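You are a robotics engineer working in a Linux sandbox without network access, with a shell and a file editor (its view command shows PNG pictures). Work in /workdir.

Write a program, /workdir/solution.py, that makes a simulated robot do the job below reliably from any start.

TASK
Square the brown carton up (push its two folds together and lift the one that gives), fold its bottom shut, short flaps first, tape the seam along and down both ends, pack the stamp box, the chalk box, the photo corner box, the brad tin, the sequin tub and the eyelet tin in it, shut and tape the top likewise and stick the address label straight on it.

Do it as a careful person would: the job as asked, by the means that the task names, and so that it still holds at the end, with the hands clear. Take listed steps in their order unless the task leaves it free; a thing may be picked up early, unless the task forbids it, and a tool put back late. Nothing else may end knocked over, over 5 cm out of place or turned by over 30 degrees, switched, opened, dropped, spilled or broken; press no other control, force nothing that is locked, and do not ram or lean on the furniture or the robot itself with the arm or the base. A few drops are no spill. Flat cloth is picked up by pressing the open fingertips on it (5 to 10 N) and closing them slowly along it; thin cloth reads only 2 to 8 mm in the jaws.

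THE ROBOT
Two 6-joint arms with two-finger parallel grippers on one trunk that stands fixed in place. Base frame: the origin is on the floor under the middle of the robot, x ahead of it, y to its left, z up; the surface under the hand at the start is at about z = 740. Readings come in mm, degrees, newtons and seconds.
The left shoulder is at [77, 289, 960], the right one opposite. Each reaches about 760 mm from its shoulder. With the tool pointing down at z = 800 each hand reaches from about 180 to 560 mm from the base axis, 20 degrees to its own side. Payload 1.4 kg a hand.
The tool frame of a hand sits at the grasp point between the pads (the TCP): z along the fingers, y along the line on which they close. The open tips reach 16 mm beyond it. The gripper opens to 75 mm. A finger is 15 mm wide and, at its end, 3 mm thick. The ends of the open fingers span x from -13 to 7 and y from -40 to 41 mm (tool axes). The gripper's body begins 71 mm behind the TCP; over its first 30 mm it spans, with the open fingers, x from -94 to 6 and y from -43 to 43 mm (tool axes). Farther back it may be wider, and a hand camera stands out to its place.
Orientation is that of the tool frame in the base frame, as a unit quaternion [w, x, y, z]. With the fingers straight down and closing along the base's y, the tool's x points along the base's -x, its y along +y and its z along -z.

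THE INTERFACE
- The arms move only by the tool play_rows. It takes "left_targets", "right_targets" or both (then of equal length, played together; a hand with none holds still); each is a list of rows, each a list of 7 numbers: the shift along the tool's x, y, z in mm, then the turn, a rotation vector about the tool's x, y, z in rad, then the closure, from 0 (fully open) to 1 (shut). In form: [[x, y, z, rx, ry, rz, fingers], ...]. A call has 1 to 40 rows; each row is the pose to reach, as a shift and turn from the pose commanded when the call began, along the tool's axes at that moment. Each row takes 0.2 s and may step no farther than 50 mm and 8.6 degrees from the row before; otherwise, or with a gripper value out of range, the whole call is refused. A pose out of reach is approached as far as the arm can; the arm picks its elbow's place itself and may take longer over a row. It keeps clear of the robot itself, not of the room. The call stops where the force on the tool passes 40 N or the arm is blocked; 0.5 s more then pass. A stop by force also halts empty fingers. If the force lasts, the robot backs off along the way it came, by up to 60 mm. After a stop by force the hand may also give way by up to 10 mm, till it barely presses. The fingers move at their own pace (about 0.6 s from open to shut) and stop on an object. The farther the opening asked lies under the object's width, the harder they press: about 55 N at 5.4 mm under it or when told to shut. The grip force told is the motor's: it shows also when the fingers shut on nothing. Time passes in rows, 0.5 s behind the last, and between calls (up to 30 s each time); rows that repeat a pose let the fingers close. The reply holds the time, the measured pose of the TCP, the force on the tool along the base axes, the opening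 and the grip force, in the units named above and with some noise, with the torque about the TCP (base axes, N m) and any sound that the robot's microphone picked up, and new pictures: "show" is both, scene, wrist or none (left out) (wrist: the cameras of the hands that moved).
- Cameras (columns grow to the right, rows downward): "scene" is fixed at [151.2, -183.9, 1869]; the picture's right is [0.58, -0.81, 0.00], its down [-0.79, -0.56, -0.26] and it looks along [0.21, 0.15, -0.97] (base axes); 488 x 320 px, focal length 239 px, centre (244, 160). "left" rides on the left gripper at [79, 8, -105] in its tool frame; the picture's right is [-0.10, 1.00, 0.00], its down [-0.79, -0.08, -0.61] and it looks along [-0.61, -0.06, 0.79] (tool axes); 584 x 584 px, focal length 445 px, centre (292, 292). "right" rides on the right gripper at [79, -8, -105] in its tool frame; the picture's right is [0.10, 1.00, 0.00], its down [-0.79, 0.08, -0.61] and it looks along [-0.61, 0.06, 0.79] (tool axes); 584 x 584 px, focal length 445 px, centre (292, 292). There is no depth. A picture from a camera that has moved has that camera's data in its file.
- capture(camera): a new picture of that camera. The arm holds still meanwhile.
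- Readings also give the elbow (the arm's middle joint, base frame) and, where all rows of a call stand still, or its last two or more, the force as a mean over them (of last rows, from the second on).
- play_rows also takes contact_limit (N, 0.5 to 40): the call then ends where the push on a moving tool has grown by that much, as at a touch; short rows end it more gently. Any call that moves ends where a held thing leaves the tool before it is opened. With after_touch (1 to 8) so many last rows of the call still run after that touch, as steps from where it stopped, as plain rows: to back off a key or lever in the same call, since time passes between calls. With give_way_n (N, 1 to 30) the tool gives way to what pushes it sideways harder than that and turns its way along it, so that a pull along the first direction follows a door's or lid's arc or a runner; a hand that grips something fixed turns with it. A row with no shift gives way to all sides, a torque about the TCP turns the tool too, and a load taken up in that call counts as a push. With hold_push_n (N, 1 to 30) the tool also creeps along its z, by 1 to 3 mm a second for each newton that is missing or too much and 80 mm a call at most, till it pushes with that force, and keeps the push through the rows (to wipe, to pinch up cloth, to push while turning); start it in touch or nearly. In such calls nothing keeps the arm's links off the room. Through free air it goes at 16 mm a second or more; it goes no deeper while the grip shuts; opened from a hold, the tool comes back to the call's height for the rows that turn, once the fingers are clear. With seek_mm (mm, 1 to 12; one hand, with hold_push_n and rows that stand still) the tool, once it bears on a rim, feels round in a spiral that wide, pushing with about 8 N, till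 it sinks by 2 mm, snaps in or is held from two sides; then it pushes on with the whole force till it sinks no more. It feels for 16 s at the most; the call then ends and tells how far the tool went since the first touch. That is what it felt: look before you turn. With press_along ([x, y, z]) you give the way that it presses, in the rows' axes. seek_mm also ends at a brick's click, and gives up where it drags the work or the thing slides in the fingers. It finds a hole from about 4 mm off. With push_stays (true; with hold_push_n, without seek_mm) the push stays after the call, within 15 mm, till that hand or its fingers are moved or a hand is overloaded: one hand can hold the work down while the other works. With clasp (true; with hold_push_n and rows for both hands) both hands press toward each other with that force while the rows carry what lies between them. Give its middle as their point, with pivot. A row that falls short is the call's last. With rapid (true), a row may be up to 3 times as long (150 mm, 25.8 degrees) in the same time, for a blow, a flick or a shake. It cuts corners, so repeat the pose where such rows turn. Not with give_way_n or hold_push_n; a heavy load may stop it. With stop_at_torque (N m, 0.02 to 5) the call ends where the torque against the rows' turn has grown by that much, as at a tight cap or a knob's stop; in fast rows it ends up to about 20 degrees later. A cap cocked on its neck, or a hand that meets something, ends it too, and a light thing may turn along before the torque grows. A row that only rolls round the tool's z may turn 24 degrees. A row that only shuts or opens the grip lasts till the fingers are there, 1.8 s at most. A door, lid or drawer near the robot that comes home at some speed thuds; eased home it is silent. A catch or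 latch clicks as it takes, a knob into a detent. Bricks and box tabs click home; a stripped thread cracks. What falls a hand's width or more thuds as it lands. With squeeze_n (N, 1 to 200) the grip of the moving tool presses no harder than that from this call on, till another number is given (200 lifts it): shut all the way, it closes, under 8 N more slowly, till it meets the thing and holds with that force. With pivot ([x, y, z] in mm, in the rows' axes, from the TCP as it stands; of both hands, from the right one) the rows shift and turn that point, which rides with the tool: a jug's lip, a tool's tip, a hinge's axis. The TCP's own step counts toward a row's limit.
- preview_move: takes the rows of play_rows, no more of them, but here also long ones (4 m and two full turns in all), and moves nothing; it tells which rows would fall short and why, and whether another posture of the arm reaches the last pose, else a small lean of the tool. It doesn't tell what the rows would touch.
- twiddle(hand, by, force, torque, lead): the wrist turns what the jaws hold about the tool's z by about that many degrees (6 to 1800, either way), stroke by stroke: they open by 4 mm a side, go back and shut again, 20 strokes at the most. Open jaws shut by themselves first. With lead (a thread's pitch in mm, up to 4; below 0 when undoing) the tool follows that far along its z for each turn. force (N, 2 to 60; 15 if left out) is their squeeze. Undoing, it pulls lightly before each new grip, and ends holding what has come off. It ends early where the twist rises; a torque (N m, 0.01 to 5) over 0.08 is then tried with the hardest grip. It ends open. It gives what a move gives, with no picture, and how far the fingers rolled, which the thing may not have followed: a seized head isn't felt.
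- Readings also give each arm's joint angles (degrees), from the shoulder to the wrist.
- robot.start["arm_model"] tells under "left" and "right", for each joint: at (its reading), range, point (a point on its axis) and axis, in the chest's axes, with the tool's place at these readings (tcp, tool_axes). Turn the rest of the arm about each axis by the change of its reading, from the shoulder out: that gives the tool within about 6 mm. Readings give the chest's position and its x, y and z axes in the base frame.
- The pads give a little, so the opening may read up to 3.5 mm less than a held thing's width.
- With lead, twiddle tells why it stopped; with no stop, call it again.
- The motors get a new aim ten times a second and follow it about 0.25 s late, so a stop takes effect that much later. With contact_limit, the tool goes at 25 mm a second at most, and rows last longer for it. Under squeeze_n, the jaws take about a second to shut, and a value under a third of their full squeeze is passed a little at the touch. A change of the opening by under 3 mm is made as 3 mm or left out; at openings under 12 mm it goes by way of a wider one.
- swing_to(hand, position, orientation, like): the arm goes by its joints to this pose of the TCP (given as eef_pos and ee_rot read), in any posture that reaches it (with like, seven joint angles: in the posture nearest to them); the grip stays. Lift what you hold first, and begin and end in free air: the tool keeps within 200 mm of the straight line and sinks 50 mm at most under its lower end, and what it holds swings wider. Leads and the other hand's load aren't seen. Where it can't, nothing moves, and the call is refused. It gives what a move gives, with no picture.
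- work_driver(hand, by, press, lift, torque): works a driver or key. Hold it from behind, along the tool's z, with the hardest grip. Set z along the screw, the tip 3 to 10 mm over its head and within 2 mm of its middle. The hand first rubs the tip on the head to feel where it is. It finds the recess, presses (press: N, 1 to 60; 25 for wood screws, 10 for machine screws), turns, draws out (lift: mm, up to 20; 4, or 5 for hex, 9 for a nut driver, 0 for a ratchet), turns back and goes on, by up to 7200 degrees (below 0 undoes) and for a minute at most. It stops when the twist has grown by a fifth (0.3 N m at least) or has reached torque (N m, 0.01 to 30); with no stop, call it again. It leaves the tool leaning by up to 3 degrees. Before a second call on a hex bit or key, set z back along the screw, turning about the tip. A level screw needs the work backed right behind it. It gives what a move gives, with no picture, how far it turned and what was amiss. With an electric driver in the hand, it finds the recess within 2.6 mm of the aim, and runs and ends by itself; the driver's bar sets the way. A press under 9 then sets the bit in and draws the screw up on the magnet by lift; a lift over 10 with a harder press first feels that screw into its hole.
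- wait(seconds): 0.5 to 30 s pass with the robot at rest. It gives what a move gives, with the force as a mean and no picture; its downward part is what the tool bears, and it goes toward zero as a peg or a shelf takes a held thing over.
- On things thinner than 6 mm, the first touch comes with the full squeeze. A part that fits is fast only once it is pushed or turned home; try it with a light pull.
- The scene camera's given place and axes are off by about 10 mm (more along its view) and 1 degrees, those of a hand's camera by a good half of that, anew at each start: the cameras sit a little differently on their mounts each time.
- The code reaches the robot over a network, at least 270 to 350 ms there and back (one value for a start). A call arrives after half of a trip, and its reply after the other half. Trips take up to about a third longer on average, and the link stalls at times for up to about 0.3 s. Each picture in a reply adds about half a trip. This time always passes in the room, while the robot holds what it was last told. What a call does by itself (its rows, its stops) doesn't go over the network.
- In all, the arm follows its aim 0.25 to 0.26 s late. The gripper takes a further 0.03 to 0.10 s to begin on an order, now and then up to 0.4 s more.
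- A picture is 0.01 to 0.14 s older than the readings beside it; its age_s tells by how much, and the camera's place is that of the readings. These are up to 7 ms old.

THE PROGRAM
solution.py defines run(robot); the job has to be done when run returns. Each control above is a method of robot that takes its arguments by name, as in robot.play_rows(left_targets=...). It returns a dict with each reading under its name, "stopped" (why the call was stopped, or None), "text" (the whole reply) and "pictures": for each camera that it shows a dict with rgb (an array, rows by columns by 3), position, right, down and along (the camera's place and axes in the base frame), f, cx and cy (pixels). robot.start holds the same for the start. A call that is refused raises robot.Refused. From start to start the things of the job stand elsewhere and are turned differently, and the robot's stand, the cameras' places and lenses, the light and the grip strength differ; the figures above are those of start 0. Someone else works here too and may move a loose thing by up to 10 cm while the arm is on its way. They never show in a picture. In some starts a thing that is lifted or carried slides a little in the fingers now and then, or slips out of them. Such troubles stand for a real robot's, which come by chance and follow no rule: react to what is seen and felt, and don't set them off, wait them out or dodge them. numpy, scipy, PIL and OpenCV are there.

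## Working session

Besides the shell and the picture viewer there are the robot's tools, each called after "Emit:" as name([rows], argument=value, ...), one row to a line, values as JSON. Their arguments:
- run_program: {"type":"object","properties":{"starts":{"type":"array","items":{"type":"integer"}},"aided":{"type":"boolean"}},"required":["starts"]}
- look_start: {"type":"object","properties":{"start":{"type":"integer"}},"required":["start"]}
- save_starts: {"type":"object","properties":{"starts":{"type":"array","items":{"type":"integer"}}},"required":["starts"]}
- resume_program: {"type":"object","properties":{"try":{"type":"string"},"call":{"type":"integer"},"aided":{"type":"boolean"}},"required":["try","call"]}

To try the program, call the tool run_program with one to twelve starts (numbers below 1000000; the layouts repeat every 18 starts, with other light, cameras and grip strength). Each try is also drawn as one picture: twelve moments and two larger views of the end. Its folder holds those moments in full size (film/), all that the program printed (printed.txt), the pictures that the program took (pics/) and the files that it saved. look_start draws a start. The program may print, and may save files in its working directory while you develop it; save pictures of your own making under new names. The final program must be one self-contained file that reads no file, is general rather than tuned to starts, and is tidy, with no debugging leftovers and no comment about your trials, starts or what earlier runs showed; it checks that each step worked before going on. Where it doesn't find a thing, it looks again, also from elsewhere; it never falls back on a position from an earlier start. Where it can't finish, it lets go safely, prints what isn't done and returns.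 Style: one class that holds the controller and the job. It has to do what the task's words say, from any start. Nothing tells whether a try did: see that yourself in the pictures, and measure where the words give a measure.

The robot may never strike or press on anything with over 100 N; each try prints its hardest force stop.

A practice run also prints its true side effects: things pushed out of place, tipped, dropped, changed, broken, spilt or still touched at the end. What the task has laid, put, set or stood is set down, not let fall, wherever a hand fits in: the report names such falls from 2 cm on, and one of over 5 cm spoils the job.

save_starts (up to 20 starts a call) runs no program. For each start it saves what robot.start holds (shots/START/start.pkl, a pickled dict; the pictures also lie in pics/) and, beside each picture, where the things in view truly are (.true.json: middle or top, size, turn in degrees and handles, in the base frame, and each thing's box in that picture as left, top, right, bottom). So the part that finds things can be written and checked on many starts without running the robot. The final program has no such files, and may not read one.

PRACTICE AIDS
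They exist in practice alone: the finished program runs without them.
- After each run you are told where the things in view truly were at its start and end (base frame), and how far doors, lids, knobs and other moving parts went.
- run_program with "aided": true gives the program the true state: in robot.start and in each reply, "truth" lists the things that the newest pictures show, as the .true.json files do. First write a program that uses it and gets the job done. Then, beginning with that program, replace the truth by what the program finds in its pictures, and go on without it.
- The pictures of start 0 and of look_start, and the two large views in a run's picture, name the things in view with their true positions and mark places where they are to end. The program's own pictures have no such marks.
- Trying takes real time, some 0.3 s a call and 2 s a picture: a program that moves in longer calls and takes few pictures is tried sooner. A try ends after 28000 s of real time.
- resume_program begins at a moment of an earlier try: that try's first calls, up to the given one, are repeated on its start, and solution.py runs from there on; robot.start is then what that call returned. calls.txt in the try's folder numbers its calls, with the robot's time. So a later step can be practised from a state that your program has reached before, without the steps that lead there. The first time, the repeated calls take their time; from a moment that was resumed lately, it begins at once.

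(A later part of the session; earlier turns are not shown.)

```bash
cd /workdir/dev; ls -t | head -40 | tr '\n' ' '; echo; grep -l crease2 e*.py; for f in $(grep -l crease2 e*.py | tail -2) e39.py e40.py e41.py an11.py; do echo "#### $f"; cat $f; done
```

```text
t1.py lib2.py t_find.py g1.py mk2.sh dev2.py w2.py w1.py w0.py v8.py v7.py pv.pkl v6.py v5.py v4.py p0d_things.py v3.py p0c_sight.py v2.py v0.py v1.py e41.py x2.py e40.py e39.py e38.py an11.py e36.py e37.py an10.py p1_motion.py e35.py lib.py e34.py x1.py devlog.py an9.py lagrows.pkl an8.py e33.py 
e34.py
e35.py
e41.py
#### e35.py
def experiment(j):
    c,b=btruth(j,A(415,100,0),32);set_box(j,c,b,short=(85,85))
    drag2(j,c,b,A(432,105,0),43,845)
    c,b=btruth(j,c,b);set_box(j,c,b,short=(85,85))
    rest_pose(j,'left')
    for k in(1,3):rest_pose(j,crease2(j,k,c,b,845))
    c,b=btruth(j,c,b);set_box(j,c,b,short=(85,85),long=(18,18))
    c[2]=845;fold_long(j,c,b)
    c,b=btruth(j,c,b);set_box(j,c,b,short=(85,85),long=(53,53))
    j.travel('right',A(400,-220,1000),down(60,50),0)
    take_gun(j,A(316,543,769)+turn(Z,90)@A(-93.5,-18,0),90)
    c[2]=847;tape_seam(j,c,b)
#### e41.py
def experiment(j):
    c,b=btruth(j,A(415,100,0),32);set_box(j,c,b,short=(85,85))
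    drag2(j,c,b,A(412,20,0),27,845)
    c,b=btruth(j,A(412,20,0),b);set_box(j,c,b,short=(85,85))
    rest_pose(j,'left');rest_pose(j,'right')
    for k in(1,3):rest_pose(j,crease2(j,k,c,b,845))
    c,b=btruth(j,c,b);set_box(j,c,b,short=(85,85),long=(18,18))
    c[2]=845;fold_long(j,c,b)
    c,b=btruth(j,c,b);set_box(j,c,b,short=(85,85),long=(53,53))
    j.travel('right',A(400,-280,1000),down(50,50),0)
    take_gun(j,A(316,543,769)+turn(Z,90)@A(-93.5,-18,0),90)
    j.note(j.robot.capture(camera='scene'));print('TAPE FROM',j.robot.n)
    c[2]=847;tape_seam(j,c,b)
    set_box(j,c,b,short=(90,90),long=(90,90))
    j.travel('right',A(300,-300,950),down(0,20),0)
    j.travel('left',j.aim['left'].p+A(-60,80,60),j.aim['left'].R)
    put_gun(j,A(332,459,769),91)
    look(j,'right',c-114*turn(Z,b)@X-30*Z,260,60,45)
    look(j,'left',c+114*turn(Z,b)@X-30*Z,260,-100,50)
FW=7;HP=11;HS=25;HT=60
#### e39.py
def lab_axes(az,pitch,side=1):
    z=turn(Z,az)@A(np.cos(np.radians(pitch)),0,-np.sin(np.radians(pitch)));return frame(z,x=side*turn(Z,az)@Y)
def lsay(j,tag):
    T=truth(j);say(j,tag,('right',),False)
    for n,t in T.items():
        if 'label' in n:print('   ',n,{k:v for k,v in t.items() if k not in('name','box','picture')})
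def experiment(j):
    c,b=A(425,108,847),30
    set_box(j,c,b,short=(90,90),long=(90,90))
    L=A(545,-358,815);lip=L-33*X
    look(j,'left',lip,420,-100,25)
    R=lab_axes(0,25,SIDE);p=tip(lip-5*X,R)
    j.travel('right',p-55*X,R,.4)
    j.go('right',p-25*X,speed=60,rest=3,exact=True)
    j.go('right',p,speed=40,rest=3,exact=True,show='both');lsay(j,'at')
    j.note(j.robot.capture(camera='left'))
    j.go('right',grip=1,rest=5,squeeze_n=200,show='scene');lsay(j,'shut')
    j.go('right',p+A(-10,0,15),speed=30,rest=3,show='scene');lsay(j,'lift')
    j.note(j.robot.capture(camera='left'))
    j.go('right',p+A(-40,0,50),speed=30,rest=3,show='scene');lsay(j,'lift')
    j.note(j.robot.capture(camera='left'))
    j.go('right',p+A(-70,0,110),speed=40,rest=3,show='both');lsay(j,'lift')
    j.note(j.robot.capture(camera='left'))
SIDE=-1
#### e40.py
def lab_axes(az,pitch,side=-1):
    z=turn(Z,az)@A(np.cos(np.radians(pitch)),0,-np.sin(np.radians(pitch)));return frame(z,x=side*turn(Z,az)@Y)
def experiment(j):
    c,b=A(425,108,847),30;s=turn(Z,b)@X;n=turn(Z,b)@Y
    def lsay(tag):
        T=truth(j);t=T.get('address label');p,R=j.pose('right');e=p+R@FINGERTIP-c
        print(j.robot.n,tag,'tip',A(e@s,e@n,e[2]),'label',t and (A((A(*t['centre'])-c)@s,(A(*t['centre'])-c)@n),t['yaw'],t['tilt'],t['foot_top_z']),T.get('carton',{}).get('centre'))
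    R=lab_axes(b,30);G=lambda ds,dz,g=1:(tip(c+ds*s-38*n+dz*Z,R),R,g)
    j.travel('left',A(380,330,1000),down(-30,30),1)
    j.carried['right']=np.array([(x,0,z,12) for x in(-30,0,30) for z in(20,50,80,105)],float)
    j.travel('right',*G(-35,110),show='scene');lsay('over');j.carried['right']=np.zeros((0,4))
    j.move(right=[G(-30,75)],speed=50,rest=3,exact=True,show='scene');lsay('low')
    for ds,dz in((-26,55),(-33,35),(-39,18),(-40,7)):
        j.move(right=[G(ds,dz)],speed=40,rest=2,show='scene');lsay('lay')
    RL=down(-40,35);P=lambda ds,dz,F=0,dn=-38:(tip(c+ds*s+dn*n+dz*Z,RL),RL,.8,-F*Z)
    j.travel('left',*P(35,45)[:3],show='both');lsay('left over')
    j.move(left=[P(35,5),P(35,0,5)],speed=40,rest=3,exact=True,show='both');lsay('pressed')
    j.move(right=[G(-40,9,.85)],rest=4,show='scene');lsay('open')
    for ds,dz in((-50,8),(-60,8),(-80,10),(-110,30)):
        j.move(right=[G(ds,dz,.85)],speed=30,rest=2,show='scene');lsay('back')
    j.note(j.robot.capture(camera='left'))
    j.travel('right',A(330,-250,950),down(0,20),0)
    j.move(left=[P(35,15),P(-10,15),P(-10,0,4),P(-48,0,4),P(-48,50)],speed=40,rest=1,show='both');lsay('smoothed')
    look(j,'left',c,260,-50,60)
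#### e41.py
def experiment(j):
    c,b=btruth(j,A(415,100,0),32);set_box(j,c,b,short=(85,85))
    drag2(j,c,b,A(412,20,0),27,845)
    c,b=btruth(j,A(412,20,0),b);set_box(j,c,b,short=(85,85))
    rest_pose(j,'left');rest_pose(j,'right')
    for k in(1,3):rest_pose(j,crease2(j,k,c,b,845))
    c,b=btruth(j,c,b);set_box(j,c,b,short=(85,85),long=(18,18))
    c[2]=845;fold_long(j,c,b)
    c,b=btruth(j,c,b);set_box(j,c,b,short=(85,85),long=(53,53))
    j.travel('right',A(400,-280,1000),down(50,50),0)
    take_gun(j,A(316,543,769)+turn(Z,90)@A(-93.5,-18,0),90)
    j.note(j.robot.capture(camera='scene'));print('TAPE FROM',j.robot.n)
    c[2]=847;tape_seam(j,c,b)
    set_box(j,c,b,short=(90,90),long=(90,90))
    j.travel('right',A(300,-300,950),down(0,20),0)
    j.travel('left',j.aim['left'].p+A(-60,80,60),j.aim['left'].R)
    put_gun(j,A(332,459,769),91)
    look(j,'right',c-114*turn(Z,b)@X-30*Z,260,60,45)
    look(j,'left',c+114*turn(Z,b)@X-30*Z,260,-100,50)
FW=7;HP=11;HS=25;HT=60
#### an11.py
exec(open('lib.py').read())
j=state('089',40);gR=j.grasp[1]
def setg(x):
    gp=A(x,0,-10);j.grasp=(gp,gR);j.load['left']=(4.5,gR.T@(A(90,12,0)-gp));j.contact['left']=gR.T@(ROLLER-gp);j.carried['left']=np.c_[(GUN_BALLS[:,:3]-gp)@gR,GUN_BALLS[:,3]]
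j.contact['right']=FINGERTIP;j.trim={h:np.zeros(6) for h in HANDS}
RB=stacked(ROBOT_BLOCKS)
def cmd(h,a):
    q,room=inverse(h,a[0],a[1]);qc=j.lead(h,q,np.zeros(6),a[3]);r=np.degrees(min((qc-JOINT_RANGE[:,0]).min(),(JOINT_RANGE[:,1]-qc).min()));return q,qc,min(room,r)

BOXB=np.array([(x,y,z,1) for x in np.linspace(-114,114,7) for y in np.linspace(-84,84,5) for z in(745,)],float)
def ev(x,top,endpsi,edge,det=False):
    c=A(x[0],x[1],top);b=x[2];s=turn(Z,b)@X;Q=turn(Y,25)
    LF=stacked([Block(A(edge,40,740)+Q@A(30,0,132),Q,A(30,210,132))])
    G=lambda ds,dz,psi,Fs=0,Fz=0:gun_aim(j,c+ds*s+dz*Z,b,psi,Fs*s+Fz*Z)
    R=down(b+x[4],x[5]);H=(tip(c+x[3]*s+4*Z,R),R,.5,-10*Z)
    qh,qhc,rh=cmd('right',H);Bh=arm_balls('right',qh,hand_balls(.5));Bhc=arm_balls('right',qhc,hand_balls(.5))
    p_,R_,pts,ax=forward('right',qh);Jv=np.cross(ax,p_-pts);give=np.sum(np.cross(p_+R_@FINGERTIP-pts,-Z)*ax,axis=1)/STIFFNESS;lag=np.sign(give)*lag_limit(qh)*(np.abs(give)>1e-3)
    Fm=max([F for F in np.arange(4,20,.1) if np.linalg.norm((lag+F*give)@Jv)<64+3.4*F] or [3])
    H=(tip(c+x[3]*s+4*Z,R),R,.5,-min(Fm,14)*Z);qh,qhc,rh=cmd('right',H);Bhc=arm_balls('right',qhc,hand_balls(.5))
    rooms=[rh];arm=[];plat=[];gun=[];lf=[gap_to_blocks(np.c_[BOXB[:,:3]@turn(Z,b).T+A(x[0],x[1],0),BOXB[:,3]],LF),gap_to_blocks(Bh,LF)]
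    for i,a in enumerate([G(-142,-48,x[6]),G(-126,-48,x[6],4),G(-126,6,x[6],3),G(-80,12,min(x[6],-76),0,-7),G(126,10,-125,0,-4),G(126,-15,endpsi,-5),G(126,-50,endpsi,-5)]):
        q,qc,r=cmd('left',a);rooms.append(r);B=arm_balls('left',q,np.vstack([hand_balls(1),j.carried['left']]));plat.append(gap_to_blocks(B,RB));lf.append(gap_to_blocks(B,LF))
        if i<4:arm.append(gap_between(arm_balls('left',qc,hand_balls(1)),Bhc)-45);gun.append(gap_between(B,Bh)-10)
    if det:print('   room',np.round(rooms),'plat',np.round(plat[:3]),'arm',np.round(arm),'gun',np.round(gun),'F',round(Fm,1),'leaf',round(lf[0]),round(min(lf[1:])))
    return min(2*min(rooms),min(plat),min(arm),min(gun),min(lf),3*(Fm-6))-max(0,abs(x[4])-55)-max(0,x[3]-90)-max(0,x[5]-62)-max(0,-88-x[6])
setg(28)
if __name__=='__main__':
 for edge in(510,600,700):
  for top in(847,926):
    for endpsi in(-145,):
        x,t=max((climb(lambda x:ev(x,top,endpsi,edge),(400,y0,b0,50,40,55,-75),(30,50,12,30,12,8,8),np.random.default_rng(b0),18) for b0,y0 in((5,-50),(25,0),(45,150))),key=lambda o:o[1])
        print(edge,top,endpsi,x,round(t));ev(x,top,endpsi,edge,True)
```

```bash
cd /workdir/dev; for f in e34.py e38.py e33.py; do echo "#### $f"; cat $f; done; grep -n "^\[.*\(crease\|short\|held\|rest\)" ../runs/08[4-7]*/printed.txt | cut -c1-230 | tail -12; cat ../runs/098*/printed.txt | cut -c1-150 | tail -42
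```

```text
#### e34.py
def experiment(j):
    c,b=A(388,15,841),-61;yaw=b+90
    rest_pose(j,'right')
    for k in(0,2):rest_pose(j,crease2(j,k,c,b,845))
    set_box(j,c,b,short=(20,20))
    S=lambda a,**k:short_aims(c,yaw,a,**k)
    for h in HANDS:j.contact[h]=FINGERTIP
    for h in('right','left'):j.travel(h,*S(10,off=18)[h][:3])
    way(j,*[S(a) for a in np.linspace(10,150,11)],speed=80,rest=2,show='scene',exact=True);say(j,'150');hold(j,60)
    way(j,*[S(a) for a in np.linspace(150,75,5)],speed=80,show='scene');say(j,'rest')
    s=turn(Z,yaw)@Y
    j.move(**{h:[(j.aim[h].p+k*40*s+90*Z,)] for h,k in(('left',1),('right',-1))},speed=100)
    set_box(j,c,b,short=(85,85))
    j.travel('left',A(270,330,975),down(0,5))
    drag2(j,c,b,A(420,100,0),32,845)
#### e38.py
def experiment(j):
    gp=A(25,0,-10);j.grasp=(gp,down(180));j.extra=[]
    j.travel('left',*gun_aim(j,A(330,200,850),30,-80)[:2],1)
    rng=np.random.default_rng(1)
    for c,b,tilt in((A(420,60,830),25,60),(A(430,40,880),20,35),(A(450,100,800),35,50)):
        R=down(b+55,tilt);j.travel('right',c,R,.4)
        for k in range(10):
            p0,R0=forward('left',j.command['left'])[:2];rows=[];Q=[]
            psi=rng.uniform(-95,-65);bb=b+rng.uniform(-10,10);e=A(rng.uniform(300,400),rng.uniform(-150,-60),c[2]+rng.uniform(-40,60))
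            for t in np.linspace(0,1,40):
                p,Rl=gun_aim(j,e+(1-t)*turn(Z,bb)@A(0,240,0),bb,psi)[:2]
                rows.append(np.r_[R0.T@(p-p0),rotvec(R0.T@Rl),1].tolist());Q.append(inverse('left',p,Rl))
            r=j.robot.r.preview_move(left_targets=rows);j.extra.append((j.command['right'],j.joints('right'),Q,r['text']))
    print(r['text'][:600])
#### e33.py
def experiment(j):
    p=j.aim['right'].p
    for d in(0,30,45,55,70):
        j.go('right',p-d*Z,speed=70,rest=2,show='both');say(j,str(d),('right',),False);t=truth(j).get('stamp box');print(t and(t['centre'],t['yaw'],t['tilt']))
../runs/085_start10/printed.txt:4:[6 rest] t=836 | l p[353.  70. 874.] e[-1.4 -1.3 -1.2] er0.4 F[ 5. -5. -1.] w0 | r p[423. -41. 882.] e[4.4 2.5 6.8] er1.3 F[ 0.  1. -4.] w0
../runs/086_start10/printed.txt:3:[5 crease0] t=772 | r p[423. -47. 880.] e[-0.2  2.4  0.1] er0.7 F[-5. -8.  5.] w3
../runs/086_start10/printed.txt:8:[13 crease2] t=796 | r p[351.  76. 877.] e[-1.9 -2.8 -3.2] er0.7 F[-1. -0.  8.] w3
../runs/086_start10/printed.txt:14:[23 rest] t=886 | l p[357.  70. 878.] e[ 1.9 -1.4  2.7] er0.7 F[ 5. -5.  0.] w0 | r p[419. -43. 880.] e[0.9 0.1 4.3] er0.9 F[ 0.  1. -5.] w0
../runs/087_start10/printed.txt:8:[9 rest] t=890 | l p[358.  67. 876.] e[ 0.6 -3.6  3.1] er0.9 F[ 4. -6. -0.] w0 | r p[418. -49. 875.] e[-0.2 -0.9  2.4] er0.5 F[-1.  0. -4.] w0
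../runs/087_start10/printed.txt:15:[23 crease1] t=935 | l p[386. 316. 867.] e[ -2.1  -8.1 -16.9] er2.9 F[-7.  5.  0.] w0
../runs/087_start10/printed.txt:20:[31 crease3] t=958 | l p[354. 205. 884.] e[-1.5  0.8 -0.1] er1.0 F[-2. -2. 10.] w3
../runs/087_start10/printed.txt:30:[42 rest] t=996 | l p[293. 291. 914.] e[-2.4 -1.7 -2.1] er3.0 F[ 2. -2. -5.] w0 | r p[360. 190. 912.] e[ 3.3  4.6 -2.2] er2.6 F[7. 9. 0.] w0
      bT:39 bW:90 fB:90 fT:37 lT:86 lW:90 rT:86 rW:90 carton[370.0, 109.0, 794.0] y29.0 t90
[31 long] t=1002 | l p[391.  54. 862.] e[-1.2 -0.2  0.3] er0.3 F[-5.  6.  5.] w0 | r p[411.  13. 860.] e[-1.6  1.7  0.9] er0.7 F[ 1. -1.  8.] w0
      bT:90 bW:90 fB:90 fT:90 lT:90 lW:90 rT:90 rW:90 carton[370.0, 109.0, 794.0] y29.0 t90
[33 rest] t=1016 | l p[372.  87. 913.] e[-2.3 -0.9 -2.5] er0.2 F[ 6. -5. -1.] w0 | r p[433. -22. 914.] e[ 1.8 -0.4 -0.2] er0.4 F[-3.  0. -3.] w0
      bT:53 bW:90 fB:90 fT:53 lT:87 lW:90 rT:87 rW:90 carton[370.0, 109.0, 794.0] y29.0 t90
box [409.8  37.3 794. ] 29.0
TAPE FROM 41
grasp [ 24.7   0.  -10.3] [ 16.1  -1.9 -16.6]
[44 holder] s-151 n6 z-53 F -2 -8 90.0 90.0 90.3 90.3 [370.0, 109.0, 794.0] 29.0 90
[44 ] t=1052 | r p[426.  38. 857.] e[-3.9  2.2 -2.3] er0.9 F[-1. -0. 13.] w45
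[45 near] s-140 n0 z-42 F -2 -12 90.0 90.0 90.3 90.3 [370.0, 109.0, 794.0] 29.0 90
  TEXT 46 heard: rip
[46 wall] s-120 n2 z-42 F -7 -10 90.0 90.0 90.2 90.3 [370.0, 109.0, 794.0] 29.0 90
[46 ] t=1057 | r p[422.  39. 857.] e[-8.   3.7 -2.4] er1.9 F[ 1.  0. 12.] w45
  TEXT 47 heard: rip
[47 up] s-107 n6 z-11 F -7 -12 90.0 90.0 90.1 90.3 [382.0, 116.0, 794.0] 28.0 90
  TEXT 48 heard: rip
[48 up] s-72 n6 z15 F -1 -10 90.0 90.0 90.1 90.3 [382.0, 116.0, 794.0] 28.0 90
  TEXT 49 heard: rip
[49 top] s-69 n9 z8 F -4 -1 90.0 90.0 90.1 90.3 [382.0, 116.0, 794.0] 28.0 90
[50 holder off] s-69 n10 z8 F -4 -1 90.0 90.0 90.0 90.3 [382.0, 116.0, 794.0] 28.0 90
  TEXT 52 heard: rip, rip, rip, rip, rip
[53 along] s84 n4 z5 F -10 1 90.0 90.0 90.0 90.2 [382.0, 116.0, 794.0] 28.0 90
  TEXT 55 heard: rip
[55 edge] s100 n2 z6 F -11 -1 89.9 89.9 90.0 90.2 [382.0, 116.0, 794.0] 28.0 90
[56 edge] s111 n2 z6 F -12 -1 89.9 89.9 90.0 90.2 [382.0, 116.0, 794.0] 28.0 90
[57 edge] s118 n2 z6 F -12 -1 89.9 89.9 90.0 90.2 [382.0, 116.0, 794.0] 28.0 90
  TEXT 58 heard: rip
[58 edge] s134 n5 z-2 F -11 -3 89.9 89.9 90.0 90.2 [382.0, 116.0, 794.0] 28.0 90
  TEXT 59 heard: rip
[59 wall] s123 n5 z-20 F 4 -0 89.8 89.8 90.0 90.1 [376.0, 113.0, 794.0] 28.0 90
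  TEXT 60 heard: rip
[60 down] s123 n4 z-42 F 6 0 89.8 89.8 90.0 90.1 [377.0, 113.0, 794.0] 28.0 90
[61 light] s124 n3 z-43 F -2 -1 89.8 89.8 90.0 90.1 [377.0, 113.0, 794.0] 28.0 90
[62 cut-142] s125 n3 z-38 F 17 -8 89.8 89.8 90.0 90.1 [377.0, 113.0, 794.0] 28.0 90
[63 cut-137] s125 n3 z-39 F 16 -7 89.8 89.8 90.0 90.1 [377.0, 113.0, 794.0] 28.0 90
[64 cut-132] s125 n2 z-39 F 15 -7 89.8 89.8 90.0 90.0 [377.0, 113.0, 794.0] 28.0 90
  TEXT 65 heard: snap
[65 cut-127] s128 n1 z-39 F 15 -6 89.7 89.7 90.0 90.0 [377.0, 113.0, 794.0] 28.0 90
[66 away] s157 n1 z-42 F -13 -3 89.7 89.7 90.0 90.0 [377.0, 113.0, 794.0] 28.0 90
[ 60.  45. 260.   0.] 30
[-100.    50.1  259.7    6.7] 30
```

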